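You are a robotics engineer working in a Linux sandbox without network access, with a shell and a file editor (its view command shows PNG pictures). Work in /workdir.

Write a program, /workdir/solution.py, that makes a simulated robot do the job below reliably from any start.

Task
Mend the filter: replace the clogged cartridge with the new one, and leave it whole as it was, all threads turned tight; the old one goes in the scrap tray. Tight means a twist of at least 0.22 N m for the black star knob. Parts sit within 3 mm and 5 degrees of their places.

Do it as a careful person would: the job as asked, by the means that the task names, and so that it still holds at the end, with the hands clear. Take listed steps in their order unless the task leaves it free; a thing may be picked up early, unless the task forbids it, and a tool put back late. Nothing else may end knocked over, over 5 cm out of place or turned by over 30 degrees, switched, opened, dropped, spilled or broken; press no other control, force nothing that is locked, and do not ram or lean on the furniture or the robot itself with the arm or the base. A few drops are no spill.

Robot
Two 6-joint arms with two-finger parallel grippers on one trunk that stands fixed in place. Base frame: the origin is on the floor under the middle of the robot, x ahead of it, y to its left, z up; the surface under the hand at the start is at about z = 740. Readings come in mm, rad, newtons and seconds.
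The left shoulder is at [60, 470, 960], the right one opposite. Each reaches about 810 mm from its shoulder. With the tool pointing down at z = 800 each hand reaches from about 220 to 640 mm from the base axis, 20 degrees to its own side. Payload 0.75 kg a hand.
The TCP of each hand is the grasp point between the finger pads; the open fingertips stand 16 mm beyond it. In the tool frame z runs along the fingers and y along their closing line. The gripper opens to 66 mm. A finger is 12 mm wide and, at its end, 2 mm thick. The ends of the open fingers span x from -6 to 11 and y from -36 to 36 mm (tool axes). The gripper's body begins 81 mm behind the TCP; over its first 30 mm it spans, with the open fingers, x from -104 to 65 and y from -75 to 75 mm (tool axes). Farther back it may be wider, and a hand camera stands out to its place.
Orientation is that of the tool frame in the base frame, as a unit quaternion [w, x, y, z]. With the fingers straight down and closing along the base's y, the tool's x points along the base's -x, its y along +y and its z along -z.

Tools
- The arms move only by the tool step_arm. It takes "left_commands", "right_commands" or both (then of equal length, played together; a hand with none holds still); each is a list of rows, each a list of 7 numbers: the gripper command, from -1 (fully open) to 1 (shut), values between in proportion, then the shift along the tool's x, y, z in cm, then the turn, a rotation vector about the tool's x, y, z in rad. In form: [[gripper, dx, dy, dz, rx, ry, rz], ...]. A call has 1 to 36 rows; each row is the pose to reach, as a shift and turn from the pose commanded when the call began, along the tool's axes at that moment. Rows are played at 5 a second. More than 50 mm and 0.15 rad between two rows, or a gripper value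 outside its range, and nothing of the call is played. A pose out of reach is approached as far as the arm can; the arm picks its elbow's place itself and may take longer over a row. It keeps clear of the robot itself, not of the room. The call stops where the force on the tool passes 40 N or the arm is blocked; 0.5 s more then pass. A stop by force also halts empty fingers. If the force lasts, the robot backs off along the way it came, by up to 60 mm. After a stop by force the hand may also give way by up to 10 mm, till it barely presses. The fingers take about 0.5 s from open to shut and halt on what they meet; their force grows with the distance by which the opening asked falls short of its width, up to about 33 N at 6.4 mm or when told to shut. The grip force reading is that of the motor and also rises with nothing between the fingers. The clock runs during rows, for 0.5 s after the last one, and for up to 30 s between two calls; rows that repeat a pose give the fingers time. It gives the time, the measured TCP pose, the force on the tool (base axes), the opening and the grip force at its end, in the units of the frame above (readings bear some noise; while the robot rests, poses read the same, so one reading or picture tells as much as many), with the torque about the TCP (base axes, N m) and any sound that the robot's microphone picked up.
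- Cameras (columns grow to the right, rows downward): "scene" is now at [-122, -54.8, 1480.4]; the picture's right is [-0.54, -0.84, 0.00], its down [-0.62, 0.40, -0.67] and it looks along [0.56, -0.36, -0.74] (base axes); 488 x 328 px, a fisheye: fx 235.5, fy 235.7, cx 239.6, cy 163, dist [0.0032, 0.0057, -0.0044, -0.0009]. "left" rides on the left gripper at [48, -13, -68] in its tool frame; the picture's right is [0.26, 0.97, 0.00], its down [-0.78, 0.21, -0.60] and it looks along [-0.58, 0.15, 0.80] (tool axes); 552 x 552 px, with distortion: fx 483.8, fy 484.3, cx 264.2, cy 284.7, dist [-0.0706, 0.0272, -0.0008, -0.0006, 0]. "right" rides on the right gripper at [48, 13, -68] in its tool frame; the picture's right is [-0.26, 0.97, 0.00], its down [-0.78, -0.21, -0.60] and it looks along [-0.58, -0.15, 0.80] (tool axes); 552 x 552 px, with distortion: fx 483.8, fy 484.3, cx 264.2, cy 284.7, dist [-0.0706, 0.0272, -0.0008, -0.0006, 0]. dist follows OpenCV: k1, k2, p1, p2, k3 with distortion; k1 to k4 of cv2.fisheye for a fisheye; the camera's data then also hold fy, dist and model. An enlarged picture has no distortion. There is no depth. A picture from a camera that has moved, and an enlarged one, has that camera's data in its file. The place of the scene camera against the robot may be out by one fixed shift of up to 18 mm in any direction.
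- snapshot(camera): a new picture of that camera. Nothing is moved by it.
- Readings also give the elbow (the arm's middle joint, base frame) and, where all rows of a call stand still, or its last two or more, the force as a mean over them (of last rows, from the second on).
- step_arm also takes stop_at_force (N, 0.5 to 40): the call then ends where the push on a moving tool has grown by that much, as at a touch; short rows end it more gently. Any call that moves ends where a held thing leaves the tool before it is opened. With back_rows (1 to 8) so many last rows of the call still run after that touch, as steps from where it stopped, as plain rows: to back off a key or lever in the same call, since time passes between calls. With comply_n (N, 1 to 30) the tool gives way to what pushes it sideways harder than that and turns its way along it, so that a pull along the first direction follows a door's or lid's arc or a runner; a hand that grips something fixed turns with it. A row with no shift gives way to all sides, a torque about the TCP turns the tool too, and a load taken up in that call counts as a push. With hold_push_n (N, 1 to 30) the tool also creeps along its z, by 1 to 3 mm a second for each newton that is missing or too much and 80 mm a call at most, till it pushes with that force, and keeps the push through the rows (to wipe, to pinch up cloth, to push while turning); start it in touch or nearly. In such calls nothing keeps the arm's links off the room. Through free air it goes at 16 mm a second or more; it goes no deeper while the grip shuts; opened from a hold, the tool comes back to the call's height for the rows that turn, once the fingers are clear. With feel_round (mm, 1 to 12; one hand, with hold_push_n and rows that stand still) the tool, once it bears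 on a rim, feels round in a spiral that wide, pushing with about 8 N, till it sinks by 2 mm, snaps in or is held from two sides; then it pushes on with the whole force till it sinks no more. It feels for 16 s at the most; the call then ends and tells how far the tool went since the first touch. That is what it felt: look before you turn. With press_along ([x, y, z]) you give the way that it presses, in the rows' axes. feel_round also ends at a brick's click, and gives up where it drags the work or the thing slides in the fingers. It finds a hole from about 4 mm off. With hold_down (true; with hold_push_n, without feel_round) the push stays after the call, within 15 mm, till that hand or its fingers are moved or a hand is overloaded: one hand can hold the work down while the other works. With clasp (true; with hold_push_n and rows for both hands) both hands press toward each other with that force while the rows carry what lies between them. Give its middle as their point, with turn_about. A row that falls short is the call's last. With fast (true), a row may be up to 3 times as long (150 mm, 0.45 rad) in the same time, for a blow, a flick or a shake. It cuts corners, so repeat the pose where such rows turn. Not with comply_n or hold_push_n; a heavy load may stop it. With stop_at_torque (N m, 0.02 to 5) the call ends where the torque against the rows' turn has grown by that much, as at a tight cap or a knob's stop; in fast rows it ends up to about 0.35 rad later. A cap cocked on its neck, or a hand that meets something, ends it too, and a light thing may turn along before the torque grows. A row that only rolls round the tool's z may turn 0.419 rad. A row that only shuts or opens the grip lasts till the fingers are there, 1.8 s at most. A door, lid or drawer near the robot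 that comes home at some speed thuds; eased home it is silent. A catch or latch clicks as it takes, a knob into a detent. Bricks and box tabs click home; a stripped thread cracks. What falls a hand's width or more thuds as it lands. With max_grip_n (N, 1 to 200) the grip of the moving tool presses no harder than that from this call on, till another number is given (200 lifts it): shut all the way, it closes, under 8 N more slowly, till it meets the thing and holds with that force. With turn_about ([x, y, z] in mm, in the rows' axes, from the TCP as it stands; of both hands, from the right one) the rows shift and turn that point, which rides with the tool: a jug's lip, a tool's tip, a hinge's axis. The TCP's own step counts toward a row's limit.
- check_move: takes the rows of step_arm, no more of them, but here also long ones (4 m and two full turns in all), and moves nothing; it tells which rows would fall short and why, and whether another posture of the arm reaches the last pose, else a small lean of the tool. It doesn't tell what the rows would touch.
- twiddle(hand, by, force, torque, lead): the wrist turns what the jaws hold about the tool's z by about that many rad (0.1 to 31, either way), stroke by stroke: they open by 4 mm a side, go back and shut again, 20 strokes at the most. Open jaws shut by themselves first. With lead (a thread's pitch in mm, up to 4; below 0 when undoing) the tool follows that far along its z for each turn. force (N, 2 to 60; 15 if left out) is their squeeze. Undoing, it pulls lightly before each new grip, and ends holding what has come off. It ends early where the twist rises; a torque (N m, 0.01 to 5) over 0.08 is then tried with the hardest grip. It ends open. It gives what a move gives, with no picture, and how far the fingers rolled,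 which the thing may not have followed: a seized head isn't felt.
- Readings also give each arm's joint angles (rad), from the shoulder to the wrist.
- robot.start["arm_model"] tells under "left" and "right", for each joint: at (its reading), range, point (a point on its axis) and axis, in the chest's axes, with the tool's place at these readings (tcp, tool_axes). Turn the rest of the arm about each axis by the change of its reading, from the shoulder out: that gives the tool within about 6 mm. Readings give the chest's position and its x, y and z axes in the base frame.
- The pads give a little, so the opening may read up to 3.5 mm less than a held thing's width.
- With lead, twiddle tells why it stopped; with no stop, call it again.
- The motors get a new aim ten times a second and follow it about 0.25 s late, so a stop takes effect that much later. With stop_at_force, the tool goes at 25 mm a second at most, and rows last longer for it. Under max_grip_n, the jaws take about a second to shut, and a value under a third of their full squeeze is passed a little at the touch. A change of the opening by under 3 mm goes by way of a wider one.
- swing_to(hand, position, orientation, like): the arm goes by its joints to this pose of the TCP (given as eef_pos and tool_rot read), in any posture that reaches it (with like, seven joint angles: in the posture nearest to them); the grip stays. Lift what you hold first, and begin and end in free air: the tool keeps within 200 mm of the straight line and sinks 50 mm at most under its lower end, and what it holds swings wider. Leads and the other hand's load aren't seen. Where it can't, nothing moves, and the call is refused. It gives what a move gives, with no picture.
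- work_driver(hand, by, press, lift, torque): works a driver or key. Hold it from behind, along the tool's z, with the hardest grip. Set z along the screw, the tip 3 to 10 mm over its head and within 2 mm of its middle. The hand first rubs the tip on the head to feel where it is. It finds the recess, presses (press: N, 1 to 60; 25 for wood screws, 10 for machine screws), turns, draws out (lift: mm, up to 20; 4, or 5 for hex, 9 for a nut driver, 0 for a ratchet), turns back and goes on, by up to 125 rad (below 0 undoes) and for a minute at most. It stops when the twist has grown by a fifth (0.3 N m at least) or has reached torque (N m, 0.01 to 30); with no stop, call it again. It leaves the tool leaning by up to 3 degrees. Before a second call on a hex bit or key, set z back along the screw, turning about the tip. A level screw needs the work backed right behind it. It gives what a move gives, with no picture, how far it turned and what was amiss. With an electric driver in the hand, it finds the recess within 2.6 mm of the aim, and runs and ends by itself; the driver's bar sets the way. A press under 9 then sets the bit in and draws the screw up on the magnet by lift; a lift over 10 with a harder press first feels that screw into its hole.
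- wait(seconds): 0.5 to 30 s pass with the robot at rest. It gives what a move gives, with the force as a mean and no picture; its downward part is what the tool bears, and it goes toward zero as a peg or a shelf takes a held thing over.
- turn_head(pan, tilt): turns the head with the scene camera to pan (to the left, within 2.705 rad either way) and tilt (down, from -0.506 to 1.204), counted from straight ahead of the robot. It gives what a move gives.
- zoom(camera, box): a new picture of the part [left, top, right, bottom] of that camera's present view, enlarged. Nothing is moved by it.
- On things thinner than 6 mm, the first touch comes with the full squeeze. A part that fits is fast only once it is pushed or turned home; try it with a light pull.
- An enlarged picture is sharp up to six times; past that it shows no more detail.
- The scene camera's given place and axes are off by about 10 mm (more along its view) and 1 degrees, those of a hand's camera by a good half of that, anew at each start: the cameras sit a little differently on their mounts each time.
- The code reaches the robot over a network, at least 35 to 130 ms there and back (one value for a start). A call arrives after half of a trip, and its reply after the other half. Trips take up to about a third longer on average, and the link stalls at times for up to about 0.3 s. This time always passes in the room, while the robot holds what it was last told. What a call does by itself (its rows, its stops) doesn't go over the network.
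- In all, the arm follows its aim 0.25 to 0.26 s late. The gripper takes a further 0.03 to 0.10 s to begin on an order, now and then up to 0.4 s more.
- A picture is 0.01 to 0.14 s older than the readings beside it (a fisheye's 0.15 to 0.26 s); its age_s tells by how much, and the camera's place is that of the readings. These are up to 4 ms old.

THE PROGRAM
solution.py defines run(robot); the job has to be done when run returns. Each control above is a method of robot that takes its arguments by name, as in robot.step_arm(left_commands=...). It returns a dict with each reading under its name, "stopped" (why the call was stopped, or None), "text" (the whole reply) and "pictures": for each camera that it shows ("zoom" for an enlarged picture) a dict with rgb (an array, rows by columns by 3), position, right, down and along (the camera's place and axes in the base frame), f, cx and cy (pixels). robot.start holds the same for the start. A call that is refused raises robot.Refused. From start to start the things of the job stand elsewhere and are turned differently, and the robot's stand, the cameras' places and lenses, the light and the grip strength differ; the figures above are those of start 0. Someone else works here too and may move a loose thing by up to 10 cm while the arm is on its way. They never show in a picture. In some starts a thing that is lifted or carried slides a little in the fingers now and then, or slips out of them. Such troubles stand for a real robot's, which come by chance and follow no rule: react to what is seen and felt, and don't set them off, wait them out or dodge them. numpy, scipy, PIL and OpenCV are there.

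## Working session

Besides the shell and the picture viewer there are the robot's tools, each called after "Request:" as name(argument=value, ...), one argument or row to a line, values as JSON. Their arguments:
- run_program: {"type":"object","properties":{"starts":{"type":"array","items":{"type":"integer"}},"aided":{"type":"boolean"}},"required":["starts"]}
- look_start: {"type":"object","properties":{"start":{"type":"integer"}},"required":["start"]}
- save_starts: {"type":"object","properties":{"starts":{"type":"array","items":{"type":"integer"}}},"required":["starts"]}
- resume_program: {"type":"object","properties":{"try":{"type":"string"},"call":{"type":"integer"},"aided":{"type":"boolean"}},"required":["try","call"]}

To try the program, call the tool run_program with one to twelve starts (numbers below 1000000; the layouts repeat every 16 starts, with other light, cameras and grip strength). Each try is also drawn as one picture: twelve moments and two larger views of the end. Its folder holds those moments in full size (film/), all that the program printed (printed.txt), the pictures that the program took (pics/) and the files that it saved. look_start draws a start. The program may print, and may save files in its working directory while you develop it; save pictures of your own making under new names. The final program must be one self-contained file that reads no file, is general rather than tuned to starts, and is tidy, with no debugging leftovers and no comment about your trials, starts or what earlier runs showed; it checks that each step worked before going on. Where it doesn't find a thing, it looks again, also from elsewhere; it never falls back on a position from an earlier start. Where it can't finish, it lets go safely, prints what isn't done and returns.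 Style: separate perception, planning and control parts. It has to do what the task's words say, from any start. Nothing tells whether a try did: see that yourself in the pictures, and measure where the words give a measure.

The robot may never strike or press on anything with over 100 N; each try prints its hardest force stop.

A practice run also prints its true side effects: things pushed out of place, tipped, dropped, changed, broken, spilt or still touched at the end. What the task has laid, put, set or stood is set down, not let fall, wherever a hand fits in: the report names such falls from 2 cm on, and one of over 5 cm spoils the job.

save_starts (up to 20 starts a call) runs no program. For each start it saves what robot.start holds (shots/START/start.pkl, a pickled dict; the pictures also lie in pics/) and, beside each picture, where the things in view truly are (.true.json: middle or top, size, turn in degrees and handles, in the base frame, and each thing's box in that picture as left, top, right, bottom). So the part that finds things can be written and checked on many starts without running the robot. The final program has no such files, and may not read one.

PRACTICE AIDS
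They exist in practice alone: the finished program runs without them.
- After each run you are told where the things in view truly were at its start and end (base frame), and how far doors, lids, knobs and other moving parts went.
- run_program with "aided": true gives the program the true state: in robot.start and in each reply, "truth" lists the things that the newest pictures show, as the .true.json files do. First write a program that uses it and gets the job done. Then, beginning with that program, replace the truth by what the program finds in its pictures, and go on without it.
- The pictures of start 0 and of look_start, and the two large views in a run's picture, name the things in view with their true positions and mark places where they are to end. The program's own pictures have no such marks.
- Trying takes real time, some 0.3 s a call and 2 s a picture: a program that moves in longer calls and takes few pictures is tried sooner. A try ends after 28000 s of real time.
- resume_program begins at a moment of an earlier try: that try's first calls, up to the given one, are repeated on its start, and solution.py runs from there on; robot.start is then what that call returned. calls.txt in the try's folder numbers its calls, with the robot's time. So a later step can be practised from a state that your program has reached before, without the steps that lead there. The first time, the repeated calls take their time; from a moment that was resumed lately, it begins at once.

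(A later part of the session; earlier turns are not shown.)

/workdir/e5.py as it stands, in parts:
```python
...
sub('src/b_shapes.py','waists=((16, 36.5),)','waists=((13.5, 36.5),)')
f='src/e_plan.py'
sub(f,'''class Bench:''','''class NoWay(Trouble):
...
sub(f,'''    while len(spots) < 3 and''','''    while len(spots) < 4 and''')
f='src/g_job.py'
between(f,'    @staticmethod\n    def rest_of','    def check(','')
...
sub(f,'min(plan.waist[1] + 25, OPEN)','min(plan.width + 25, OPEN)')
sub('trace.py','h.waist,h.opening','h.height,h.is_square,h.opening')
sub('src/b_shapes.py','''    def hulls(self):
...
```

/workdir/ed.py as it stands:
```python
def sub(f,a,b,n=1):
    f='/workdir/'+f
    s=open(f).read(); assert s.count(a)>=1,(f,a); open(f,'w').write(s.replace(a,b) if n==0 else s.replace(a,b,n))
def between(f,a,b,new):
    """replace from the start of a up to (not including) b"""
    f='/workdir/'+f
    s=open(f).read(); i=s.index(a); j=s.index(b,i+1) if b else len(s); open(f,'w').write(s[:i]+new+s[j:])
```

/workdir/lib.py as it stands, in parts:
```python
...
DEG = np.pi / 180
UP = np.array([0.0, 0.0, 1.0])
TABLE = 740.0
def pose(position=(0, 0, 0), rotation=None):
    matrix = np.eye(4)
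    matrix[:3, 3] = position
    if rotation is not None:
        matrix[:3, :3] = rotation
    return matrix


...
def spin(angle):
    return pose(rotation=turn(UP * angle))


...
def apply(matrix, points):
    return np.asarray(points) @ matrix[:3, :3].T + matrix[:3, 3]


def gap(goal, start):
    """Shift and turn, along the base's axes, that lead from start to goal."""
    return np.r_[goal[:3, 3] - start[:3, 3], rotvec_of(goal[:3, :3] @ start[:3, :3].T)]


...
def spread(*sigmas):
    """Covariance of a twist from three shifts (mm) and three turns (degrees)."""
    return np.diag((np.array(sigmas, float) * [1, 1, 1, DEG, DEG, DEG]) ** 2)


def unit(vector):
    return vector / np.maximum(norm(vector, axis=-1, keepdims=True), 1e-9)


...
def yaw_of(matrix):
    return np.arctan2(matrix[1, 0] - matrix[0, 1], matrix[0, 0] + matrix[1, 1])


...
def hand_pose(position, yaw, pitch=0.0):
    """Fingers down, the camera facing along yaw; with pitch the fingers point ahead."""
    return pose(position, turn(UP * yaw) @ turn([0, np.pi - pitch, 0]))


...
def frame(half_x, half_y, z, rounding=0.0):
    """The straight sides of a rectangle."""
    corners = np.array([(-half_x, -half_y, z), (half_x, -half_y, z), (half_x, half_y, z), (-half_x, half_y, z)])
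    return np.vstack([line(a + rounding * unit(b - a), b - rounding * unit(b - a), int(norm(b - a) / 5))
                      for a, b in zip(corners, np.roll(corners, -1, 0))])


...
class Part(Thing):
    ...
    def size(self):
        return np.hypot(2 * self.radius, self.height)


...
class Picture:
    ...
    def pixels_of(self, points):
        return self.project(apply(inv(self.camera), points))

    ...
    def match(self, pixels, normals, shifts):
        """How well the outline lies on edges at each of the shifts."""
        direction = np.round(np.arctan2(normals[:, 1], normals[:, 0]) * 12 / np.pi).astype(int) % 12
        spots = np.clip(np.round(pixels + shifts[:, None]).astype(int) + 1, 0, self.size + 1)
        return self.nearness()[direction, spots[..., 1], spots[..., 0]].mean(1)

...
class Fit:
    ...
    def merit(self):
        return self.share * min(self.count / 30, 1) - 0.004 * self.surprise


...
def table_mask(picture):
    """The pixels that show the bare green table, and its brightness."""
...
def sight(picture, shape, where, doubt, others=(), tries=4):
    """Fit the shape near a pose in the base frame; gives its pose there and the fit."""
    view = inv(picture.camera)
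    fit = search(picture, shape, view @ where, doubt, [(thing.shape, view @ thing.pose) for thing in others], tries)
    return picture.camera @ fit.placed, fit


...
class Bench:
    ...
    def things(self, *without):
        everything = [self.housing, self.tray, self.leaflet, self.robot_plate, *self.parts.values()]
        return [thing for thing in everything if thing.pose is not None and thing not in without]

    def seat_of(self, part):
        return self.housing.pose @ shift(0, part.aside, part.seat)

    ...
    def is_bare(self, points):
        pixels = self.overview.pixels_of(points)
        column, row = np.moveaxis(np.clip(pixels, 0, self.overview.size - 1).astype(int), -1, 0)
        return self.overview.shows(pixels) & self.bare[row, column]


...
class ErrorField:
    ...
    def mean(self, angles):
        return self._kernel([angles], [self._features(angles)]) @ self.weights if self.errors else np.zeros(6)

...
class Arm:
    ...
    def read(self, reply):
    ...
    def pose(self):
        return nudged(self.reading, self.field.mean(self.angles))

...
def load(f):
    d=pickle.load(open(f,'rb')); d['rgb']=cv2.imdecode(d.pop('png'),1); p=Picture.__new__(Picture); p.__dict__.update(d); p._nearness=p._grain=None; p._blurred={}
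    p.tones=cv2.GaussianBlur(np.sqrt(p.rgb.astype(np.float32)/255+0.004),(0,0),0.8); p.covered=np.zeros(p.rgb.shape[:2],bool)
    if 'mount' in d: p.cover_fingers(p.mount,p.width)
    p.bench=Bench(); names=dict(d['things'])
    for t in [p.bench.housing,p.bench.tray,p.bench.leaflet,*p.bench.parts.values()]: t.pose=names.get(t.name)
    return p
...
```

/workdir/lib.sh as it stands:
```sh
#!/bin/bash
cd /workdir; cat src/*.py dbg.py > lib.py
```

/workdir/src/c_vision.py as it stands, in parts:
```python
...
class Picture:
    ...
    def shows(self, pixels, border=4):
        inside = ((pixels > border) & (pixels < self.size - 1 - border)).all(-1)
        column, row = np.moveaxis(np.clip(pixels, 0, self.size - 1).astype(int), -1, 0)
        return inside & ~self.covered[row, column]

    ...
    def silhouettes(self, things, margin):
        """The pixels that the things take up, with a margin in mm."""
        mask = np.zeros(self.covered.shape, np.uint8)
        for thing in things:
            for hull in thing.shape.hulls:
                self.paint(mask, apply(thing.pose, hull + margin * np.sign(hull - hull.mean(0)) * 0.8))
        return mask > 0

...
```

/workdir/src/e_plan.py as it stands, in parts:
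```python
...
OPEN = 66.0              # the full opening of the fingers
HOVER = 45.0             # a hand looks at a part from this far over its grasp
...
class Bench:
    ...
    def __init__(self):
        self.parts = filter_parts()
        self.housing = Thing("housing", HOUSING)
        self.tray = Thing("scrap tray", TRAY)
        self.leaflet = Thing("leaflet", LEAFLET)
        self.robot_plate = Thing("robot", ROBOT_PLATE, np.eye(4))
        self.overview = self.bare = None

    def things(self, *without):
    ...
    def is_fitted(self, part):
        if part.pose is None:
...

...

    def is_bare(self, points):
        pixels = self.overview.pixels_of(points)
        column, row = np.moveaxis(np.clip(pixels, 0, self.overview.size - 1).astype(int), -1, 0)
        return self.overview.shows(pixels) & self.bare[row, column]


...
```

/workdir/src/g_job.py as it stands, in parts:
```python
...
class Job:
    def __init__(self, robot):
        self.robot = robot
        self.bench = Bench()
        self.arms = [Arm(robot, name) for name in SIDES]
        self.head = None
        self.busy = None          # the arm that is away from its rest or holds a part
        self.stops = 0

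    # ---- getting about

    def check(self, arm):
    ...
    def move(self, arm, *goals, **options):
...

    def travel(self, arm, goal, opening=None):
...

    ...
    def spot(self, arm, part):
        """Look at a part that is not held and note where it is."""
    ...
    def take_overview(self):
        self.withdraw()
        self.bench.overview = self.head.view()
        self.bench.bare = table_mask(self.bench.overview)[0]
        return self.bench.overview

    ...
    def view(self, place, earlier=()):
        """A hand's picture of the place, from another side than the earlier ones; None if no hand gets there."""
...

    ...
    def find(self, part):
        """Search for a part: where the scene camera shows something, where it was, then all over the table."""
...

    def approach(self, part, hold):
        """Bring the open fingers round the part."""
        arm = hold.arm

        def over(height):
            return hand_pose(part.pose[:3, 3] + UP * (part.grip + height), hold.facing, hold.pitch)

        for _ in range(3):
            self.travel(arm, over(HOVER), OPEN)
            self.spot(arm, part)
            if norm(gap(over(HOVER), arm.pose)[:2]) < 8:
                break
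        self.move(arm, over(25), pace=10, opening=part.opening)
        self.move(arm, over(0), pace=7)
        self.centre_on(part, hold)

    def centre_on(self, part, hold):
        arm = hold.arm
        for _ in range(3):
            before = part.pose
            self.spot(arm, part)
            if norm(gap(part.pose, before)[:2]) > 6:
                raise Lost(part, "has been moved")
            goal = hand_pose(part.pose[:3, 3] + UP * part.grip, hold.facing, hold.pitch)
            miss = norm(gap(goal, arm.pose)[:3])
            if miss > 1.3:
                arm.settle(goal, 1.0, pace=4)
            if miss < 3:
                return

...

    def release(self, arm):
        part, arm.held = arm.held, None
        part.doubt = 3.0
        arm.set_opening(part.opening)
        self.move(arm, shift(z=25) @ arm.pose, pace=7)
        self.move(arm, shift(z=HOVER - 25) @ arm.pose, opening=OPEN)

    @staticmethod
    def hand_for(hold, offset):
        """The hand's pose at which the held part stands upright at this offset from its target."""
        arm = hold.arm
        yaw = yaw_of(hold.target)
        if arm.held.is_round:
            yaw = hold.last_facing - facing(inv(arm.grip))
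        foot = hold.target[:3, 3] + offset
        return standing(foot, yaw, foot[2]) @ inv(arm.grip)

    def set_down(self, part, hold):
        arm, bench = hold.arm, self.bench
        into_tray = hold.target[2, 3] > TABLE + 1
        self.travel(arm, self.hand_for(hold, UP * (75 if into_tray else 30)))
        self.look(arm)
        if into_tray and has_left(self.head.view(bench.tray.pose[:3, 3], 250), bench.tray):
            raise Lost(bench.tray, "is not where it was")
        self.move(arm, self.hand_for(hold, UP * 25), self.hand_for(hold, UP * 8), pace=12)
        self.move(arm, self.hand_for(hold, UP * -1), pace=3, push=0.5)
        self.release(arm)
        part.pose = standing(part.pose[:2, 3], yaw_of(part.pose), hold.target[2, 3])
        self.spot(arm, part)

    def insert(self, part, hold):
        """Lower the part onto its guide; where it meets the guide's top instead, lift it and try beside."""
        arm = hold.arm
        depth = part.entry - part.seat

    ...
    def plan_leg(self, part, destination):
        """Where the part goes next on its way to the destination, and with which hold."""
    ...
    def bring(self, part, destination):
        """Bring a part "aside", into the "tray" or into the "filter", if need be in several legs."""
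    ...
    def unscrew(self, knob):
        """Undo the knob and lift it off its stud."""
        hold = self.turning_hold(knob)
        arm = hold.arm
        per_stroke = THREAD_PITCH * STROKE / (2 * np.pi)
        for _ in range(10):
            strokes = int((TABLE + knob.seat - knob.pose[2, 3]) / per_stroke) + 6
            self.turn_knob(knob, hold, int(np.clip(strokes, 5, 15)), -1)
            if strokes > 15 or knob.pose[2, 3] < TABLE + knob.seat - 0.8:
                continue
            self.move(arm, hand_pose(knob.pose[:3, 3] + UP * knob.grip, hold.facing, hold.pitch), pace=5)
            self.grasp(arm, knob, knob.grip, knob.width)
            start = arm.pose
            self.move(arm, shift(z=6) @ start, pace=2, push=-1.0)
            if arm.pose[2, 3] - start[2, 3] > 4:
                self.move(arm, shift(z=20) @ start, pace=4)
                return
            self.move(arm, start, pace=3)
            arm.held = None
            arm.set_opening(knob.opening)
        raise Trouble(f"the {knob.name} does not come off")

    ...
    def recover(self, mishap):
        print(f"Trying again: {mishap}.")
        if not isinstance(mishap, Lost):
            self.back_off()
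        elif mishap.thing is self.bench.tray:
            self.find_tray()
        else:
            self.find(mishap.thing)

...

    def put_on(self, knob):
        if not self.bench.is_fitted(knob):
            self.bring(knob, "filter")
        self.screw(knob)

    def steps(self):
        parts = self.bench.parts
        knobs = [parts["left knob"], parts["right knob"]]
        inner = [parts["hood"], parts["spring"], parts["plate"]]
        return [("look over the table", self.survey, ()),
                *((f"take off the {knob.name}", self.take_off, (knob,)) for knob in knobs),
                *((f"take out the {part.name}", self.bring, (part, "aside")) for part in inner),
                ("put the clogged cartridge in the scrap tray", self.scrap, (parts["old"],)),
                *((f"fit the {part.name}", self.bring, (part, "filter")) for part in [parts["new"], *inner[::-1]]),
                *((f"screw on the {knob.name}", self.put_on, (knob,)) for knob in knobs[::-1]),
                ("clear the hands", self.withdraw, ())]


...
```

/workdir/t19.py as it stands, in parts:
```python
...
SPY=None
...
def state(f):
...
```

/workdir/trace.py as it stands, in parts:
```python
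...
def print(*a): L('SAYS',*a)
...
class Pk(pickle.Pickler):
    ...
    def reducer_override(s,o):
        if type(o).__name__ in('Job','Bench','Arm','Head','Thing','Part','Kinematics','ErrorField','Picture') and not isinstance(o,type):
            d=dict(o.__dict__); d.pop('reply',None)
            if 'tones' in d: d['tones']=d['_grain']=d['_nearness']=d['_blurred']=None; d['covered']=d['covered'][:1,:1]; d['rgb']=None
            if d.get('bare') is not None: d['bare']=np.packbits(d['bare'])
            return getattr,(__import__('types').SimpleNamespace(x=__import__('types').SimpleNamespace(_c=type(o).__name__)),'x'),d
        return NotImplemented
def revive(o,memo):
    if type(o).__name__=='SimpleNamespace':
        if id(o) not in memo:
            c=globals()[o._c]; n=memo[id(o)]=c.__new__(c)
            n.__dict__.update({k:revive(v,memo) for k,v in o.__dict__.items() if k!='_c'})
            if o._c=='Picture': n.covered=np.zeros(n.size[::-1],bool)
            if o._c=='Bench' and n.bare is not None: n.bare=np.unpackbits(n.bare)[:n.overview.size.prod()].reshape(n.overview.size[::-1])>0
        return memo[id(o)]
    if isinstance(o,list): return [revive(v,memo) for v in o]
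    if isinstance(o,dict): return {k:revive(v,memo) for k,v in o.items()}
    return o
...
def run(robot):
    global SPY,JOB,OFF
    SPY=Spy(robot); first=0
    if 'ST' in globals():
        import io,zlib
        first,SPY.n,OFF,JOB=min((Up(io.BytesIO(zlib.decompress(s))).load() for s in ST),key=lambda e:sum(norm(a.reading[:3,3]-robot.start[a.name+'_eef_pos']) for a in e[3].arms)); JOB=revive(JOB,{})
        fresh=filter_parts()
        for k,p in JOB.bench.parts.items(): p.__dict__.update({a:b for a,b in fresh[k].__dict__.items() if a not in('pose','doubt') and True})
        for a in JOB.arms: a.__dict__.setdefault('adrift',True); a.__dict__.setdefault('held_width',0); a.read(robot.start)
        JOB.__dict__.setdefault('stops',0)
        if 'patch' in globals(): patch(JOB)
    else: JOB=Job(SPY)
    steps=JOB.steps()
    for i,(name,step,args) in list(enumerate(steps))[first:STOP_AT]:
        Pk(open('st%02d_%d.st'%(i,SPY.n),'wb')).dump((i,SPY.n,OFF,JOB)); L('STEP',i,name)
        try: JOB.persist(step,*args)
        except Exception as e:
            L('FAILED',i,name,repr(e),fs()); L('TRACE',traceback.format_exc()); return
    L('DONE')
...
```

```bash
cd /workdir; cat src/f_arm.py
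```

```text
# =====================================================================================
# Control: one arm
# =====================================================================================

SIDES = {"left": 1, "right": -1}
JOINTS = [0, 1, 3, 4, 5, 6]
NOMINAL_MOUNT = {"left": pose((47.6, -12.7, -68.3), turn([-0.54397, -0.41916, 1.26430])),
                 "right": pose((47.6, 12.7, -68.3), turn([-0.44883, -0.58271, 1.75925]))}


class Kinematics:
    def __init__(self, model, chest):
        self.at = np.array(model["at"])[JOINTS]
        self.limits = np.array(model["range"])[JOINTS]
        self.points = np.array(model["point"])[JOINTS] + chest
        self.axes = unit(np.array(model["axis"])[JOINTS])
        self.tool = pose(np.add(model["tcp"], chest), turn(rotvec_of(np.transpose(model["tool_axes"]))))
        self.shoulder = self.points[1]

    def forward(self, angles):
        """The tool's pose, its Jacobian, and a point on each joint."""
        link, axes, points = np.eye(4), [], []
        for axis, point, rotation in zip(self.axes, self.points, turn(self.axes * (angles - self.at)[:, None])):
            axes.append(link[:3, :3] @ axis)
            points.append(apply(link, point))
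            link = link @ pose(point - rotation @ point, rotation)
        tool, axes, points = link @ self.tool, np.array(axes), np.array(points)
        return tool, np.r_[np.cross(axes, tool[:3, 3] - points).T, axes.T], points

    def inverse(self, goal, angles):
        for _ in range(30):
            tool, jacobian, _ = self.forward(angles)
            step = np.linalg.lstsq(jacobian, gap(goal, tool), rcond=1e-7)[0]
            size = np.abs(step).max()
            angles = angles + step * min(1, 0.3 / max(size, 1e-9))
            angles[2] = max(angles[2], 0.3)
            if size < 1e-5:
                break
        return angles


class ErrorField:
    """How the hand's true pose differs from its reading: a Gaussian process over the arm's postures.

    It holds offsets of the joints, of the arm's foot and of the camera, and a small part that
    varies from posture to posture.
    """

    SCALES = np.r_[np.array([0.5, 0.5, 0.5, 2.4, 2.4, 2.4]) * DEG,      # the joints
                   7.0, 7.0, 7.0, np.array([0.25, 0.25, 0.7]) * DEG,    # the foot
                   0.5, 0.5, 0.5, np.array([0.3, 0.3, 0.3]) * DEG]      # the camera
    LOCAL = spread(0.45, 0.45, 0.45, 0.14, 0.14, 0.14)
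    NOISE = spread(0.12, 0.12, 0.12, 0.05, 0.05, 0.04)
    SLIP = spread(4, 4, 4, 1.2, 1.2, 1.2)       # the error of a sighting that has caught the wrong edges

    def __init__(self, kinematics):
        self.kinematics = kinematics
        self.postures, self.features, self.errors, self.noises = [], [], [], []
        self.factor = self.weights = None

    def _features(self, angles):
        tool, jacobian, _ = self.kinematics.forward(angles)
        foot = adjoint(pose((400, 0, TABLE) - tool[:3, 3]))
        return np.c_[jacobian, foot, np.kron(np.eye(2), tool[:3, :3])] * self.SCALES

    def _kernel(self, postures, features):
        """Covariance between the errors at these postures and those that were observed."""
        apart = ((np.array(postures)[:, None] - np.array(self.postures)) ** 2).sum(2)
        return np.vstack(features) @ np.vstack(self.features).T + np.kron(np.exp(-apart / 0.6), self.LOCAL)

    def observe(self, angles, error, doubt):
        self.postures.append(angles)
        self.features.append(self._features(angles))
        self.errors.append(error)
        self.noises.append(doubt + self.NOISE)
        matrix = self._kernel(self.postures, self.features)
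        for i, noise in enumerate(self.noises):
            matrix[6 * i:6 * i + 6, 6 * i:6 * i + 6] += noise
        self.factor = cho_factor(matrix)
        self.weights = cho_solve(self.factor, np.concatenate(self.errors))

    def distrust(self):
        """Let the next observation outweigh all earlier ones."""
        self.noises = [noise + self.SLIP for noise in self.noises]

    def mean(self, angles):
        return self._kernel([angles], [self._features(angles)]) @ self.weights if self.errors else np.zeros(6)

    def doubt(self, angles):
        features = self._features(angles)
        doubt = features @ features.T + self.LOCAL + self.NOISE
        if self.errors:
            kernel = self._kernel([angles], [features])
            doubt -= kernel @ cho_solve(self.factor, kernel.T)
        return doubt


class Arm:
    """Moves one hand to true poses, in spite of friction in the joints and errors in the readings.

    A joint only moves once its command leads it by a certain angle, which differs with the
    direction and the load. Paths are commanded with that lead.
    """

    STIFFNESS = np.array([43, 265, 227, 10.4, 37, 10.4]) * 1000

    def __init__(self, robot, name):
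        self.robot, self.name, self.side = robot, name, SIDES[name]
        self.kinematics = Kinematics(robot.start["arm_model"][name], np.array(robot.start["chest position"]))
        self.field = ErrorField(self.kinematics)
        self.mount = NOMINAL_MOUNT[name]
        self.opening = OPEN
        self.held = None          # the part in the fingers
        self.grip = None          # its pose in the tool frame
        self.held_width = 0.0
        self.read(robot.start)
        self.command = self.reading
        self.adrift = True        # whether the commanded pose is only roughly known

    # ---- state

    def read(self, reply):
        w, x, y, z = reply[self.name + "_tool_rot"]
        self.reading = pose(reply[self.name + "_eef_pos"], Rotation.from_quat([x, y, z, w]).as_matrix())
        self.joints = list(reply[self.name + "_joint angles"])
        self.angles = self.kinematics.inverse(self.reading, np.array(self.joints)[JOINTS])
        self.width = reply[self.name + "_width"]
        self.force = np.array(reply[self.name + "_ft_force"])
        self.torque = np.array(reply[self.name + "_wrist_torque"])
        self.stopped, self.clock = reply["stopped"], reply["clock"]
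        if self.held:
            self.held.pose = self.pose @ self.grip

    @property
    def pose(self):
        return nudged(self.reading, self.field.mean(self.angles))

    @property
    def shoulder(self):
        """The shoulder's place, corrected as the wrist's is."""
        wrist = (0, 0, -HAND_LENGTH)
        return self.kinematics.shoulder + apply(self.pose, wrist) - apply(self.reading, wrist)

    def angles_for(self, goal, near):
        """Joint readings at which the hand truly has this pose."""
        for _ in range(2):
            aim = nudged(goal, -self.field.mean(near))
            near = self.kinematics.inverse(aim, near)
        low, high = self.kinematics.limits.T
        if norm(gap(aim, self.kinematics.forward(near)[0])) > 1 or (near < low).any() or (near > high).any():
            raise NoWay(f"the {self.name} arm cannot reach {np.round(goal[:3, 3])}")
        return near

    def look(self):
        picture = Picture(self.robot.snapshot(camera=self.name)["pictures"][self.name])
        picture.camera = self.pose @ self.mount
        picture.cover_fingers(self.mount, self.width)
        return picture

    # ---- moving

    def _leads(self, angles, push=0.0):
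        """The leads at which the joints begin to move backwards and forwards; push is downward, in N."""
        _, jacobian, points = self.kinematics.forward(angles)
        upper, fore = norm(points[2, :2] - points[1, :2]), norm(points[4, :2] - points[2, :2])
        shoulder = 12.3 + 0.09 * upper + 0.047 * fore
        leads = np.array([[-3.1, -shoulder, -15, -2.8, -4.4, -4.1], [2.5, -3.2, 2.2, 3.7, 5.3, 3.6]]) / 1000
        give, load = jacobian[2] / self.STIFFNESS, self.held.weight if self.held else 0.0
        return leads + give * (load - push) + np.outer([-0.4, 0.4], np.abs(give) * load)

    def send(self, rows, **options):
        """Command rows of (pose as it would be read, opening)."""
        for first in range(0, len(rows), 36):
            part = rows[first:first + 36]
            steps = [[1 - 2 * opening / OPEN, *(untwist(inv(self.command) @ goal) * [0.1, 0.1, 0.1, 1, 1, 1])]
                     for goal, opening in part]
            self.read(self.robot.step_arm(**{self.name + "_commands": np.round(steps, 5).tolist()}, **options))
            self.command, self.opening = part[-1]
            if self.stopped:
                self.command, self.adrift = self.reading, True
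                return

    def rows_along(self, start, path, openings, push=0.0):
        """Rows that lead the joints from start through the angles of the path."""
        marks = np.array([start, *path])
        ways = np.zeros(6)
        rows = []
        for i, (angles, opening) in enumerate(zip(marks, [self.opening, *openings])):
            ahead = marks[min(i + 1, len(path))] - marks[max(i - 1, 0)]
            ways = np.where(np.abs(ahead) > 4e-4, np.sign(ahead), ways)
            low, high = self._leads(angles, push * i / len(path))
            rows.append(((low + high) / 2 + ways * (high - low) / 2 * (0.8 if i == 0 else 1) + angles, opening))
        rows += [rows[-1], rows[-1], ((low + high) / 2 + angles, opening)]
        result, before = [], self.command
        for angles, opening in rows:
            goal = self.kinematics.forward(angles)[0]
            step = gap(goal, before)
            count = int(max(norm(step[:3]) / 48, norm(step[3:]) / 0.146)) + 1
            result += [(stop, opening) for stop in between(before, goal, count)]
            before = goal
        return result

    def move(self, *goals, pace=30.0, opening=None, push=0.0, **options):
        """Go along straight lines through the true poses, at most pace mm a row."""
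        if self.adrift:
            self.swing(self.kinematics.forward(self.angles + self._leads(self.angles).mean(0))[0], like=self.joints)
        path, here, angles = [], self.pose, self.angles
        for goal in goals:
            step = gap(goal, here)
            for stop in between(here, goal, int(max(norm(step[:3]) / pace, norm(step[3:]) / 0.125)) + 1):
                angles = self.angles_for(stop, angles)
                path.append(angles)
            here = goal
        openings = [self.opening if opening is None else opening] * len(path)
        self.send(self.rows_along(self.angles, path, openings, push), **options)

    def settle(self, goal, tolerance, **options):
        """Move to the goal, and again until the hand lies within the tolerance of it."""
        aim = goal
        for attempt in range(4):
            self.move(aim, **options)
            miss = gap(goal, self.pose)[:3]
            if self.stopped or norm(miss * [1, 1, 0.5]) <= tolerance:
                break
            if attempt:
                aim = pose(0.6 * miss) @ aim

    def strokes(self, middle, count, way, pitch_of_thread, opening, **options):
        """Turn what stands under the hand: shut, turn, open, turn back. way is 1 for clockwise.

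        middle is the hand's pose halfway through a stroke; it begins and ends at a stroke's start.
        """
        climb = -way * pitch_of_thread * STROKE / (2 * np.pi)
        if abs(pitch_of(middle)) < DEG:
            cycle = [(0, 0, 0), (0.5, 0, 0), (1, 0, 0), (1, 0, 0), (1, 1, opening), (0.5, 1, opening), (0, 1, opening)]
            rows = [(self.command @ shift(z=-climb * (stroke + done)) @ spin(way * STROKE * part), width)
                    for stroke in range(count) for part, done, width in cycle]
            for first in range(0, len(rows), 35):
                self.send(rows[first:first + 35], **options)
                if self.stopped:
                    break
            return
        sweep = [0, 0, *np.linspace(0, 1, 7), 1]
        cycle = [(part, part, 0) for part in sweep] + [(1 - part, 1, opening) for part in sweep]
        path, angles = [], self.angles
        for stroke in range(count):
            for part, done, _ in cycle:
                hand = nudged(middle, np.array([0, 0, climb * (stroke + done), 0, 0, way * STROKE * (0.5 - part)]))
                angles = self.angles_for(hand, angles)
                path.append(angles)
        self.send(self.rows_along(path[0], path, [width for _, _, width in cycle] * count), **options)

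    def twist_on(self, angle):
        """Turn the command clockwise about the upright through the TCP; gives the twist that is felt."""
        upright = self.pose[2, :3]
        self.send([(self.command @ pose(rotation=turn(-upright * angle)), self.opening)] * 2)
        return self.torque[2]

    def set_opening(self, opening, **options):
        self.send([(self.command, opening)] * 2, **options)

    def swing(self, goal, **options):
        """Go to a pose by the joints, which also makes the commanded pose known."""
        x, y, z, w = Rotation.from_matrix(goal[:3, :3]).as_quat()
        self.read(self.robot.swing_to(hand=self.name, position=goal[:3, 3].tolist(), orientation=[w, x, y, z],
                                      **options))
        self.command, self.adrift = goal, bool(self.stopped)

    # ---- learning where the hand truly is

    def locate(self, picture, landmark, others=(), loose=np.zeros((6, 6))):
        """Correct the hand's pose by a landmark in its picture; loose is the doubt of the landmark's pose.

        Gives the landmark's pose as the corrected hand sees it, or None if it was not seen well.
        """
        to_mark = adjoint(inv(landmark.pose) @ pose(self.pose[:3, 3]))
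        doubt = to_mark @ self.field.doubt(self.angles) @ to_mark.T
        _, fit = sight(picture, landmark.shape, landmark.pose, 2 * doubt + loose, others)
        if fit.count >= 200 and fit.share < 0.76:
            # So full a view should fit better, unless earlier sightings have misled.
            slip = to_mark @ ErrorField.SLIP @ to_mark.T
            _, freer = sight(picture, landmark.shape, landmark.pose, 2 * doubt + loose + slip, others, tries=16)
            if freer.share > fit.share + 0.1:
                fit = freer
                self.field.distrust()
        if fit.share < 0.55 or fit.count < 50 or fit.surprise > 25:
            return None
        noise = inv(to_mark.T @ fit.information @ to_mark + inv(spread(30, 30, 30, 10, 10, 10)))
        noise += inv(to_mark) @ loose @ inv(to_mark).T
        self.field.observe(self.angles, gap(landmark.pose @ inv(self.mount @ fit.placed), self.reading), noise)
        picture.camera = self.pose @ self.mount
        return picture.camera @ fit.placed

    def see_grip(self, picture):
        """Measure how the held part lies in the fingers; it may have slid or swung."""
        to_part = adjoint(inv(self.grip))
        doubt = to_part @ spread(1.2, 0.7, 1.2, 0.8, 1.5, 1.5) @ to_part.T
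        swung = to_part @ spread(3, 0.8, 3, 1, 8, 2) @ to_part.T
        upright = self.pose[2, :3]

        def seek(drop, swing, how):
            moved = pose(PINCH - drop * upright, turn([0, swing * DEG, 0])) @ pose(-PINCH)
            return search(picture, self.held.shape, inv(self.mount) @ moved @ self.grip, how)

        fit = seek(0, 0, doubt)
        slid = [seek(drop, 0, doubt) for drop in (3, 6, 9, 12)] + [seek(3, 0, swung)]
        if max(map(Fit.merit, [fit, *slid])) < 0.5:
            slid += [seek(drop, swing, swung) for drop in (3, 10) for swing in (-16, 16)]
        if max(map(Fit.merit, slid)) > fit.merit() + 0.08:
            fit = max(slid, key=Fit.merit)
        if fit.merit() > 0.4:
            self.grip = self.mount @ fit.placed
        self.held.pose = self.pose @ self.grip


class Head:
    """The scene camera, turned to the table; correction removes the error of its given pose."""

    def __init__(self, robot):
        self.robot = robot
        robot.turn_head(pan=0.0, tilt=0.93)
        self.wide = Picture(robot.snapshot(camera="scene")["pictures"]["scene"])
        self.correction = np.eye(4)

    def view(self, place=(420, 0, TABLE), half=480.0):
        """An enlarged picture of the table round the place."""
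        corners = np.array(place) + np.array([(x, y, 0) for x in (-0.4, 0.4) for y in (-1, 1)]) * half
        pixels = self.wide.pixels_of(apply(inv(self.correction), corners))
        low, high = np.maximum(pixels.min(0), 0), np.minimum(pixels.max(0), self.wide.size - 1)
        box = [int(edge) for edge in (*low, *high)]
        picture = Picture(self.robot.zoom(camera="scene", box=box)["pictures"]["zoom"])
        picture.camera = self.correction @ picture.camera
        return picture
```

```bash
cd /workdir; export OMP_NUM_THREADS=1 OPENBLAS_NUM_THREADS=1
cat > t20.py <<'E'
from t19 import *
job=state('runs/047_start44/st10_347.st'); b=job.bench; arm=job.arms[0]; part=b.parts['hood']
for t in b.things(): print(t.name,t.pose[:3,3],round(yaw_of(t.pose)/DEG))
im=np.dstack([b.bare*255]*3).astype(np.uint8)
grid = np.mgrid[260:560:20, -440:441:20, TABLE:TABLE + 1].reshape(3, -1).T
yaw = yaw_of(b.housing.pose)
outline = apply(spin(yaw), frame(36, 71, 0)[::4, :3])
room = b.room(grid[:, None] + outline + UP * 5, part).min(1)
bare = b.is_bare(grid[:, None] + np.vstack([outline / 2, outline + 25 * unit(outline)])).mean(1)
for g,r,a in zip(grid,room,bare):
    cv2.circle(im,tuple(b.overview.pixels_of(g).astype(int)),3,(0,200,0) if r>=25 and a>=.95 else (0,0,255) if r<25 else (255,0,0),-1)
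cv2.imwrite('tmp/bare.png',im)
E
python t20.py; grep -n "STEP\|SAYS" runs/047_start44/log.txt; ls runs/047_start44
```

```text
housing [375.3  22.3 740. ] 0
scrap tray [454.3 271.9 740. ] 0
leaflet [612.5 -76.6 740. ] 12
robot [0. 0. 0.] 0
clogged cartridge [453.5 272.8 745.4] 22
new cartridge [375.2  21.9 756.4] 0
pressure plate [376.   22.  833.2] 0
spring [374.3  21.6 845.6] 0
hood [303.6 378.1 740.4] 106
left knob [303.1 219.  741.7] 33
right knob [ 380.8 -160.6  740.6] -45
1:   0    0 STEP 0 look over the table
13:  32   58 SAYS  found new cartridge [ 105.6 -306.8   44.1] tilt 0 err [-1.4 -1.8  2.1] tilt 0
14:  32   58 STEP 1 take off the left knob
31:  68  225 SAYS DROP left knob foot rel [  0.1  59.1 118.1]
32:  68  225 SAYS Trying again: the left knob slipped out of the fingers.
38:  77  254 SAYS  found left knob [-0.8 58.9 98.2] tilt 0 err [-0.8  0.9  1.2] tilt 0
48:  89  286 SAYS FAKE STOP in ['persist', 'take_off', 'unscrew'] left knob
49:  89  286 SAYS Trying again: the left hand was stopped (fake).
55: 102  319 SAYS  found left knob [-72.2 196.7  13.2] tilt 0 err [0.8 1.7 1.2] tilt 0
56: 102  319 STEP 2 take off the right knob
78: 147  500 STEP 3 take out the hood
85: 157  522 SAYS FAKE SWING hood true pitch 17 believed -0
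89: 159  527 SAYS Trying again: the hood has swung in the fingers.
90: 163  539 SAYS FAKE STOP in ['recover', 'back_off', 'put_down'] hood
91: 163  539 SAYS Trying again: the left hand was stopped (fake).
96: 176  573 SAYS  found hood [-71.7 355.8  43.4] tilt 0 err [1.3 0.8 0.4] tilt 0
97: 176  573 SAYS Trying again: the hood has swung in the fingers.
98: 177  580 STEP 4 take out the spring
106: 188  604 SAYS DROP spring foot rel [  0.4   1.8 137.5]
107: 188  604 SAYS Trying again: the spring slipped out of the fingers.
112: 195  625 SAYS  found spring [ -0.4  -2.7 117.1] tilt 0 err [-0.4 -2.7  1.1] tilt 0
126: 215  666 STEP 5 take out the pressure plate
139: 233  700 STEP 6 put the clogged cartridge in the scrap tray
151: 252  731 STEP 7 fit the new cartridge
156: 261  749 SAYS FAKE SWING new cartridge true pitch 22 believed 5
159: 263  753 SAYS Trying again: the new cartridge has swung in the fingers.
163: 275  784 SAYS  found new cartridge [ 107.6 -379.    43.9] tilt 0 err [-1.4 -2.   1.9] tilt 0
178: 294  819 STEP 8 fit the pressure plate
194: 316  858 STEP 9 fit the spring
216: 347  913 STEP 10 fit the hood
221: 357  933 SAYS FAKE SWING hood true pitch -15 believed -0
224: 359  939 SAYS Trying again: the hood has swung in the fingers.
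calls.txt
film
film.png
log.txt
moves.pk
p0005.pkl
p0006.pkl
p0013.pkl
p0015.pkl
p0023.pkl
p0025.pkl
p0027.pkl
p0028.pkl
p0030.pkl
p0032.pkl
p0035.pkl
p0038.pkl
p0045.pkl
p0050.pkl
p0055.pkl
p0061.pkl
p0070.pkl
p0072.pkl
p0074.pkl
p0077.pkl
p0079.pkl
p0082.pkl
p0085.pkl
p0098.pkl
p0100.pkl
p0102.pkl
p0105.pkl
p0108.pkl
p0117.pkl
p0122.pkl
p0130.pkl
p0135.pkl
p0141.pkl
p0147.pkl
p0150.pkl
p0153.pkl
p0159.pkl
p0172.pkl
p0174.pkl
p0176.pkl
p0180.pkl
p0183.pkl
p0190.pkl
p0192.pkl
p0195.pkl
p0198.pkl
p0201.pkl
p0209.pkl
p0215.pkl
p0218.pkl
p0221.pkl
p0227.pkl
p0233.pkl
p0235.pkl
p0238.pkl
p0245.pkl
p0246.pkl
p0252.pkl
p0255.pkl
p0258.pkl
p0263.pkl
p0271.pkl
p0273.pkl
p0275.pkl
p0277.pkl
p0280.pkl
p0285.pkl
p0287.pkl
p0294.pkl
p0297.pkl
p0300.pkl
p0304.pkl
p0306.pkl
p0316.pkl
p0319.pkl
p0322.pkl
p0330.pkl
p0332.pkl
p0340.pkl
p0347.pkl
p0350.pkl
p0353.pkl
p0359.pkl
pics
printed.txt
solution.py
st00_0.st
st01_32.st
st02_102.st
st03_147.st
st04_177.st
st05_215.st
st06_233.st
st07_252.st
st08_294.st
st09_316.st
st10_347.st
```

View /workdir/tmp/bare.png

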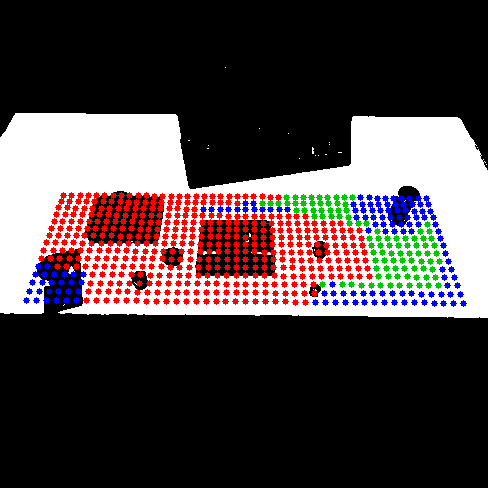

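```bash
cd /workdir; export OMP_NUM_THREADS=1 OPENBLAS_NUM_THREADS=1
python - <<'E'
from ed import *
sub('src/e_plan.py','''        self.overview = self.bare = None
''','''        self.overview = self.bare = self.loose = None

    def note_overview(self, picture):
        """Keep the scene camera's picture, and which of its pixels show bare table and which loose parts."""
        loose = [part for part in self.parts.values() if part.pose is not None and part.pose[2, 3] < TABLE + 3.5]
        self.overview, self.bare, self.loose = picture, table_mask(picture)[0], picture.silhouettes(loose, 10)
''')
sub('src/e_plan.py','''    def is_bare(self, points):
        pixels''','''    def is_bare(self, points, but_for_parts=False):
        pixels''')
sub('src/e_plan.py','''self.overview.shows(pixels) & self.bare[row, column]
''','''self.overview.shows(pixels) & (self.bare[row, column] | but_for_parts & self.loose[row, column])
''')
sub('src/e_plan.py','''np.vstack([outline / 2, outline + 25 * unit(outline)])).mean(1)''','''np.vstack([outline / 2, outline + 25 * unit(outline)]), True).mean(1)''')
sub('src/g_job.py','''        self.bench.overview = self.head.view()
        self.bench.bare = table_mask(self.bench.overview)[0]
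''','''        self.bench.note_overview(self.head.view())
''')
sub('src/g_job.py','''        self.stops = 0

''','''        self.stops = 0
        self.shaken = False       # whether a mishap may have knocked a fitted part out again

''')
between('src/g_job.py','    def approach(self, part, hold):','    def centre_on','''    @staticmethod
    def over(part, hold, height):
        return hand_pose(part.pose[:3, 3] + UP * (part.grip + height), hold.facing, hold.pitch)

    def hover(self, part, hold):
        """Bring the open fingers over the part, and look at it."""
        for _ in range(3):
            self.travel(hold.arm, self.over(part, hold, HOVER), OPEN)
            self.spot(hold.arm, part)
            if norm(gap(self.over(part, hold, HOVER), hold.arm.pose)[:2]) < 8:
                return

    def approach(self, part, hold):
        """Bring the open fingers round the part."""
        self.hover(part, hold)
        self.move(hold.arm, self.over(part, hold, 25), pace=10, opening=part.opening)
        self.move(hold.arm, self.over(part, hold, 0), pace=7)
        self.centre_on(part, hold)

''')
sub('src/g_job.py','''            goal = hand_pose(part.pose[:3, 3] + UP * part.grip, hold.facing, hold.pitch)
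            miss''','''            goal = self.over(part, hold, 0)
            miss''')
sub('src/g_job.py','''            self.move(arm, hand_pose(knob.pose[:3, 3] + UP * knob.grip, hold.facing, hold.pitch), pace=5)
''','''            self.move(arm, self.over(knob, hold, 0), pace=5)
''')
sub('src/g_job.py','''        print(f"Trying again: {mishap}.")
''','''        print(f"Trying again: {mishap}.")
        self.shaken = True
''')
sub('src/g_job.py','''    def put_on(self, knob):
''','''    def inspect(self, part):
        """Look again at a part that was fitted."""
        _, hold = self.plan_leg(part, "filter")
        if hold is None:
            self.find(part)
        else:
            self.hover(part, hold)

    def fit(self, part, *beneath):
        """Put a part into the filter. After a mishap, first see to those that belong beneath it, from the top down."""
        if beneath and self.shaken:
            self.bring(part, "aside")
            if self.bench.is_fitted(beneath[0]):
                self.inspect(beneath[0])
            if not self.bench.is_fitted(beneath[0]):
                self.fit(*beneath)
        self.shaken = False
        self.bring(part, "filter")

    def put_on(self, knob):
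''')
sub('src/g_job.py','''        inner = [parts["hood"], parts["spring"], parts["plate"]]
''','''        stack = [parts["hood"], parts["spring"], parts["plate"], parts["new"]]
''')
sub('src/g_job.py','''(part, "aside")) for part in inner),''','''(part, "aside")) for part in stack[:3]),''')
sub('src/g_job.py','''*((f"fit the {part.name}", self.bring, (part, "filter")) for part in [parts["new"], *inner[::-1]]),''','''*((f"fit the {stack[top].name}", self.fit, stack[top:]) for top in (3, 2, 1, 0)),''')
sub('trace.py',"JOB.__dict__.setdefault('stops',0)","JOB.__dict__.setdefault('stops',0); JOB.__dict__.setdefault('shaken',False)")
sub('trace.py',"            if d.get('bare') is not None: d['bare']=np.packbits(d['bare'])\n","            if d.get('bare') is not None: d['bare']=np.packbits(d['bare']); d['loose']=np.packbits(d['loose'])\n")
sub('trace.py',"n.bare=np.unpackbits(n.bare)[:n.overview.size.prod()].reshape(n.overview.size[::-1])>0","n.bare,n.loose=[np.unpackbits(m)[:n.overview.size.prod()].reshape(n.overview.size[::-1])>0 for m in (n.bare,getattr(n,'loose',n.bare))]")
E
grep -n "def silhouettes" -A14 src/c_vision.py; cat /tmp/pk.txt | tail -20; sed -n '/STEP 10/,/STEP 11/p' runs/047_start34/log.txt | cut -c1-170 | head -60
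```

```text
84:    def silhouettes(self, things, margin):
85-        """The pixels that the things take up, with a margin in mm."""
86-        mask = np.zeros(self.covered.shape, np.uint8)
87-        for thing in things:
88-            for hull in thing.shape.hulls:
89-                self.paint(mask, apply(thing.pose, hull + margin * np.sign(hull - hull.mean(0)) * 0.8))
90-        return mask > 0
91-
92-    def trace(self, curves, placed):
93-        """Pixels and normals of curves whose frame has the pose `placed` in the camera's frame."""
94-        pixels = self.project(apply(placed, curves[:, :3]))
95-        along = unit(self.project(apply(placed, curves[:, :3] + 0.1 * curves[:, 3:])) - pixels)
96-        return pixels, np.c_[along[:, 1], -along[:, 0]]
97-
98-    def seek_edges(self, pixels, normals, reach, rising=False):
        if type(o).__name__ in('Job','Bench','Arm','Head','Thing','Part','Kinematics','ErrorField','Picture') and not isinstance(o,type):
            d=dict(o.__dict__); d.pop('reply',None)
            if 'tones' in d: d['tones']=d['_grain']=d['_nearness']=d['_blurred']=None; d['covered']=d['covered'][:1,:1]; d['rgb']=None
            if d.get('bare') is not None: d['bare']=np.packbits(d['bare'])
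            return getattr,(__import__('types').SimpleNamespace(x=__import__('types').SimpleNamespace(_c=type(o).__name__)),'x'),d
        return NotImplemented
def revive(o,memo):
    if type(o).__name__=='SimpleNamespace':
        if id(o) not in memo:
            c=globals()[o._c]; n=memo[id(o)]=c.__new__(c)
            n.__dict__.update({k:revive(v,memo) for k,v in o.__dict__.items() if k!='_c'})
            if o._c=='Picture': n.covered=np.zeros(n.size[::-1],bool)
            if o._c=='Bench' and n.bare is not None: n.bare=np.unpackbits(n.bare)[:n.overview.size.prod()].reshape(n.overview.size[::-1])>0
        return memo[id(o)]
    if isinstance(o,list): return [revive(v,memo) for v in o]
    if isinstance(o,dict): return {k:revive(v,memo) for k,v in o.items()}
    return o
class Up(pickle.Unpickler):
    def persistent_load(s,i): return SPY if i=='robot' else globals()[i]
STOP_AT=99
 299  790 STEP 10 fit the hood
 299  790   approach hood right cost 0.8 pitch 16 facing 7 -> [315.   21.6 810. ] 7
 302  799    spot hood 0.00/0/0 0.93/92/1 [ 319.7 -359.9    0.9] hand [-4.4 -1.9 42.9] err [-1.3 -0.5  0.9] tilt 0
 305  803    spot hood 0.00/0/0 0.94/106/1 [ 319.8 -359.7    1.1] hand [-1.8 -0.2  0.9] err [-1.1 -0.3  1.1] tilt 0
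 307  806   grasped 23.1 err [-1.1 -0.3  1.1] tilt 0
 309  810 SAYS FAKE SWING hood true pitch 17 believed 0
 311  815    grip 0.14/121/1 0.56/90/7 [-1.7  0.7 -1.2  0.4 15.1  0.3] w 23.1 err [-0.4  1.6 -0.7] tilt 16
 311  815    loc 0.00/0/0 -
 311  815 SAYS Trying again: the hood has swung in the fingers.
 315  827    push 0.5 miss [0.8 1.5 4.1] F [-1.9  1.5  2.1] err [-1.8 -1.7  1.1] tilt 0
 323  851    loc 0.00/0/0 0.59/66/0 [-0.  -0.2  0.  -0.2 -0.1  0. ]
 323  851   examine [ 402.9 -360.5  774. ] 0.85 [ 422.6 -378.2  783.5] tilt 0
 323  851   found hood  [ 422.6 -378.2  740.5] err [-0.4 -1.8  0.5] tilt 0
 323  851 SAYS  found hood [ 107.6 -399.8   43.5] tilt 0 err [-0.4 -1.8  0.5] tilt 0
 323  851   approach hood right cost 0.8 pitch 0 facing 45 -> [315.   21.6 810. ] 2
 325  860    spot hood 0.00/0/0 0.93/138/0 [ 422.5 -377.8    0.2] hand [-1.2 -1.5 44.9] err [-0.5 -1.3  0.2] tilt 0
 328  864    spot hood 0.00/0/0 0.93/126/0 [ 422.4 -377.7    0.3] hand [-1.7 -0.5 -0.1] err [-0.6 -1.2  0.3] tilt 0
 330  868   grasped 23.5 err [-0.6 -1.2  0.3] tilt 0
 334  876 SAYS DROP hood foot rel [  3.3 -13.8 138.3]
 334  876 SAYS Trying again: the hood slipped out of the fingers.
 340  898    loc 0.54/13/0 0.98/81/0 [ 0.  -0.  -0.2  0.  -0.   0. ]
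 340  898   examine [489.9  53.5 773.9] 0.63 [505.3  52.7 773.8] tilt 95
 340  898   found hood  [548.   49.9 777.7] err [1.3 0.1 0.8] tilt 95
 340  898 SAYS  found hood [190.3  31.1  33.8] tilt 95 err [1.3 0.1 0.8] tilt 95
 343  916    follow tilt 95 err [ 0.3 -0.3 -0.1] tilt 95
 343  916   RIGHT hood tilt 95 right cost 5.6 pitch 24 -> -65 facing 4 -> -45 77 True 41.2 [ 400.  -340.   831.5] to tilt 12
 345  919    follow tilt 93 err [-0.9 -0.6  0.7] tilt 95
 347  921    follow tilt 93 err [-0.6 -0.3  0.5] tilt 95
 350  927   grasped 23.5 err [-1.6 -4.3  0.5] tilt 95
 354  940    push 0.5 miss [2.  0.8 1.5] F [-0.8 -0.8 -2.7] err [  6.1 -13.    2.3] tilt 11
 362  966    loc 0.00/0/0 0.62/93/1 [-0.3  0.1  0.   0.1  0.   0.1]
 362  966   examine [ 370.4 -314.2  773. ] 0.75 [ 381.  -321.6  783.5] tilt 0
 362  966   found hood  [ 381.  -321.6  740.5] err [-1.  -1.2  0.5] tilt 0
 362  966 SAYS  found hood [  66.  -343.2   43.5] tilt 0 err [-1.  -1.2  0.5] tilt 0
 362  966   approach hood right cost 1.5 pitch 16 facing -30 -> [315.   21.6 810. ] 176
 364  976    spot hood 0.00/0/0 0.95/77/1 [ 380.4 -321.     0.7] hand [ 0.6 -1.  44.5] err [-1.6 -0.6  0.7] tilt 0
 367  981    spot hood 0.00/0/0 0.90/104/0 [ 380.7 -321.     0.6] hand [0.8 0.  0.1] err [-1.3 -0.5  0.6] tilt 0
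 368  982   grasped 23.3 err [-1.3 -0.5  0.6] tilt 0
 370  986 SAYS FAKE SWING hood true pitch 16 believed -0
 373  995    grip 0.33/112/7 0.86/91/11 [-3.1 -0.1 -2.1  0.  16.6 -0. ] w 23.3 err [ 0.2  0.2 -0.7] tilt 16
 373  995    loc 0.00/0/0 -
 373  995 SAYS Trying again: the hood has swung in the fingers.
 377 1009    push 0.5 miss [2.1 2.1 5.4] F [-1.6  0.2  5. ] err [-0.4 -0.9  2.4] tilt 0
 385 1033   examine [ 481.1 -361.3  773.4] 0.79 [ 502.1 -377.4  782.9] tilt 0
 385 1033   found hood 0.00/0/0 0.76/38/0 [ 502.1 -377.4  739.9] err [-0.9 -1.  -0.1] tilt 0
 385 1033 SAYS  found hood [ 187.1 -399.    42.9] tilt 0 err [-0.9 -1.  -0.1] tilt 0
 385 1033   approach hood right cost 0.8 pitch 0 facing 52 -> [315.   21.6 810. ] 3
 387 1041    spot hood 0.00/0/0 0.94/136/0 [ 502.  -377.6   -0.2] hand [-2.1  0.5 43.3] err [-1.  -1.2 -0.2] tilt 0
 390 1045    spot hood 0.00/0/0 0.91/126/0 [ 502.1 -377.6   -0.2] hand [ 0.1  0.  -1.3] err [-0.9 -1.2 -0.2] tilt 0
 392 1048   grasped 23.3 err [-1.9 -1.2 -0.2] tilt 0
 394 1052 SAYS FAKE STOP in ['bring', 'insert', 'travel'] hood
 394 1052 SAYS Trying again: the right hand was stopped (fake).
 399 1063    push 0.5 miss [ 1.1 -0.3  3. ] F [-2.2 -0.9  4.8] err [-0.7 -0.9 -0. ] tilt 0
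 407 1089    loc 0.00/0/0 0.63/76/0 [ 0.  0. -0. -0. -0. -0.]
 407 1089   examine [ 388.2 -365.   773.8] 0.73 [ 401.7 -380.2  783.1] tilt 0
 407 1089   found hood  [ 401.7 -380.2  740.1] err [-0.3 -0.8  0.1] tilt 0
 407 1089 SAYS  found hood [  86.7 -401.8   43.1] tilt 0 err [-0.3 -0.8  0.1] tilt 0
 407 1089   approach hood right cost 0.7 pitch 0 facing 22 -> [315.   21.6 810. ] 8
 409 1097    spot hood 0.00/0/0 0.95/131/0 [ 401.3 -380.     0.2] hand [ 1.5 -0.6 46.7] err [-0.7 -0.5  0.2] tilt 0
 412 1102    spot hood 0.00/0/0 0.92/128/0 [ 401.1 -380.2    0.2] hand [1.4 0.5 1.8] err [-0.9 -0.7  0.2] tilt 0
```

```bash
cd /workdir; export OMP_NUM_THREADS=1 OPENBLAS_NUM_THREADS=1; ./lib.sh
cat > t21.py <<'E'
from lib import *
import glob,re
out={}
for d in sorted(glob.glob('runs/047_*')):
    L=open(d+'/log.txt').read().split('\n')
    for i,l in enumerate(L):
        m=re.match(r'\s*(\d+)\s+\d+ STEP (8|9|10) ',l)
        if not m: continue
        n=int(m.group(1)); k=int(m.group(2))
        p=load(d+'/p%04d.pkl'%n); b=p.bench
        b.parts[{8:'new',9:'plate',10:'spring'}[k]].pose=b.seat_of(b.parts[{8:'new',9:'plate',10:'spring'}[k]])
        for key in {8:['new','plate','spring'],9:['plate','spring'],10:['spring']}[k]:
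            part=b.parts[key]; part.pose=b.seat_of(part)
            _,fit=sight(p,part.shape,part.pose,spread(1,1,2.5,1,1,.1),b.things(part))
            out.setdefault((k,key),[]).append(round(fit.merit(),2))
for k,v in out.items(): print(k,np.array(v).round(2).tolist())
E
python t21.py
```

```text
(8, 'new') [0.84, 0.72, 0.8, 0.73, 0.78, 0.82, 0.86, 0.8, 0.76, 0.8, 0.77]
(8, 'plate') [0.13, 0.08, 0.15, 0.07, 0.16, 0.05, 0.11, 0.08, 0.11, 0.1, 0.09]
(8, 'spring') [0.35, 0.12, 0.49, 0.1, 0.3, 0.2, 0.36, 0.42, 0.2, 0.45, 0.29]
(9, 'plate') [0.88, 0.84, 0.81, 0.83, 0.84, 0.81, 0.79, 0.84, 0.82, 0.82, 0.81]
(9, 'spring') [0.1, 0.29, 0.19, 0.2, 0.18, 0.28, 0.21, 0.22, 0.28, 0.24, 0.16]
(10, 'spring') [0.68, 1.0, 0.7, 1.0, 0.84, 0.7, 0.79, 0.77, 0.74, 0.79, 0.65]
```

```bash
cd /workdir; export OMP_NUM_THREADS=1 OPENBLAS_NUM_THREADS=1
sed -i "s/9:\['plate','spring'\],10:\['spring'\]/9:['new','plate','spring'],10:['spring','plate','new']/" t21.py; python t21.py
```

```text
(8, 'new') [0.84, 0.72, 0.8, 0.73, 0.78, 0.82, 0.86, 0.8, 0.76, 0.8, 0.77]
(8, 'plate') [0.13, 0.08, 0.15, 0.07, 0.16, 0.05, 0.11, 0.08, 0.11, 0.1, 0.09]
(8, 'spring') [0.35, 0.12, 0.49, 0.1, 0.3, 0.2, 0.36, 0.42, 0.2, 0.45, 0.29]
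(9, 'new') [0.84, 0.88, 0.86, 0.9, 0.86, 0.87, 0.82, 0.77, 0.86, 0.82, 0.75]
(9, 'plate') [0.88, 0.84, 0.81, 0.77, 0.84, 0.73, 0.79, 0.84, 0.82, 0.82, 0.81]
(9, 'spring') [0.1, 0.29, 0.19, 0.2, 0.18, 0.28, 0.21, 0.22, 0.28, 0.24, 0.16]
(10, 'spring') [0.68, 1.0, 0.7, 1.0, 0.84, 0.7, 0.79, 0.77, 0.74, 0.79, 0.65]
(10, 'plate') [1.0, 0.9, 1.0, 0.93, 0.93, 0.93, 0.93, 0.93, 0.9, 0.9, 0.93]
(10, 'new') [0.76, 0.87, 0.92, 0.79, 0.88, 0.79, 0.82, 0.8, 0.77, 0.89, 0.82]
```

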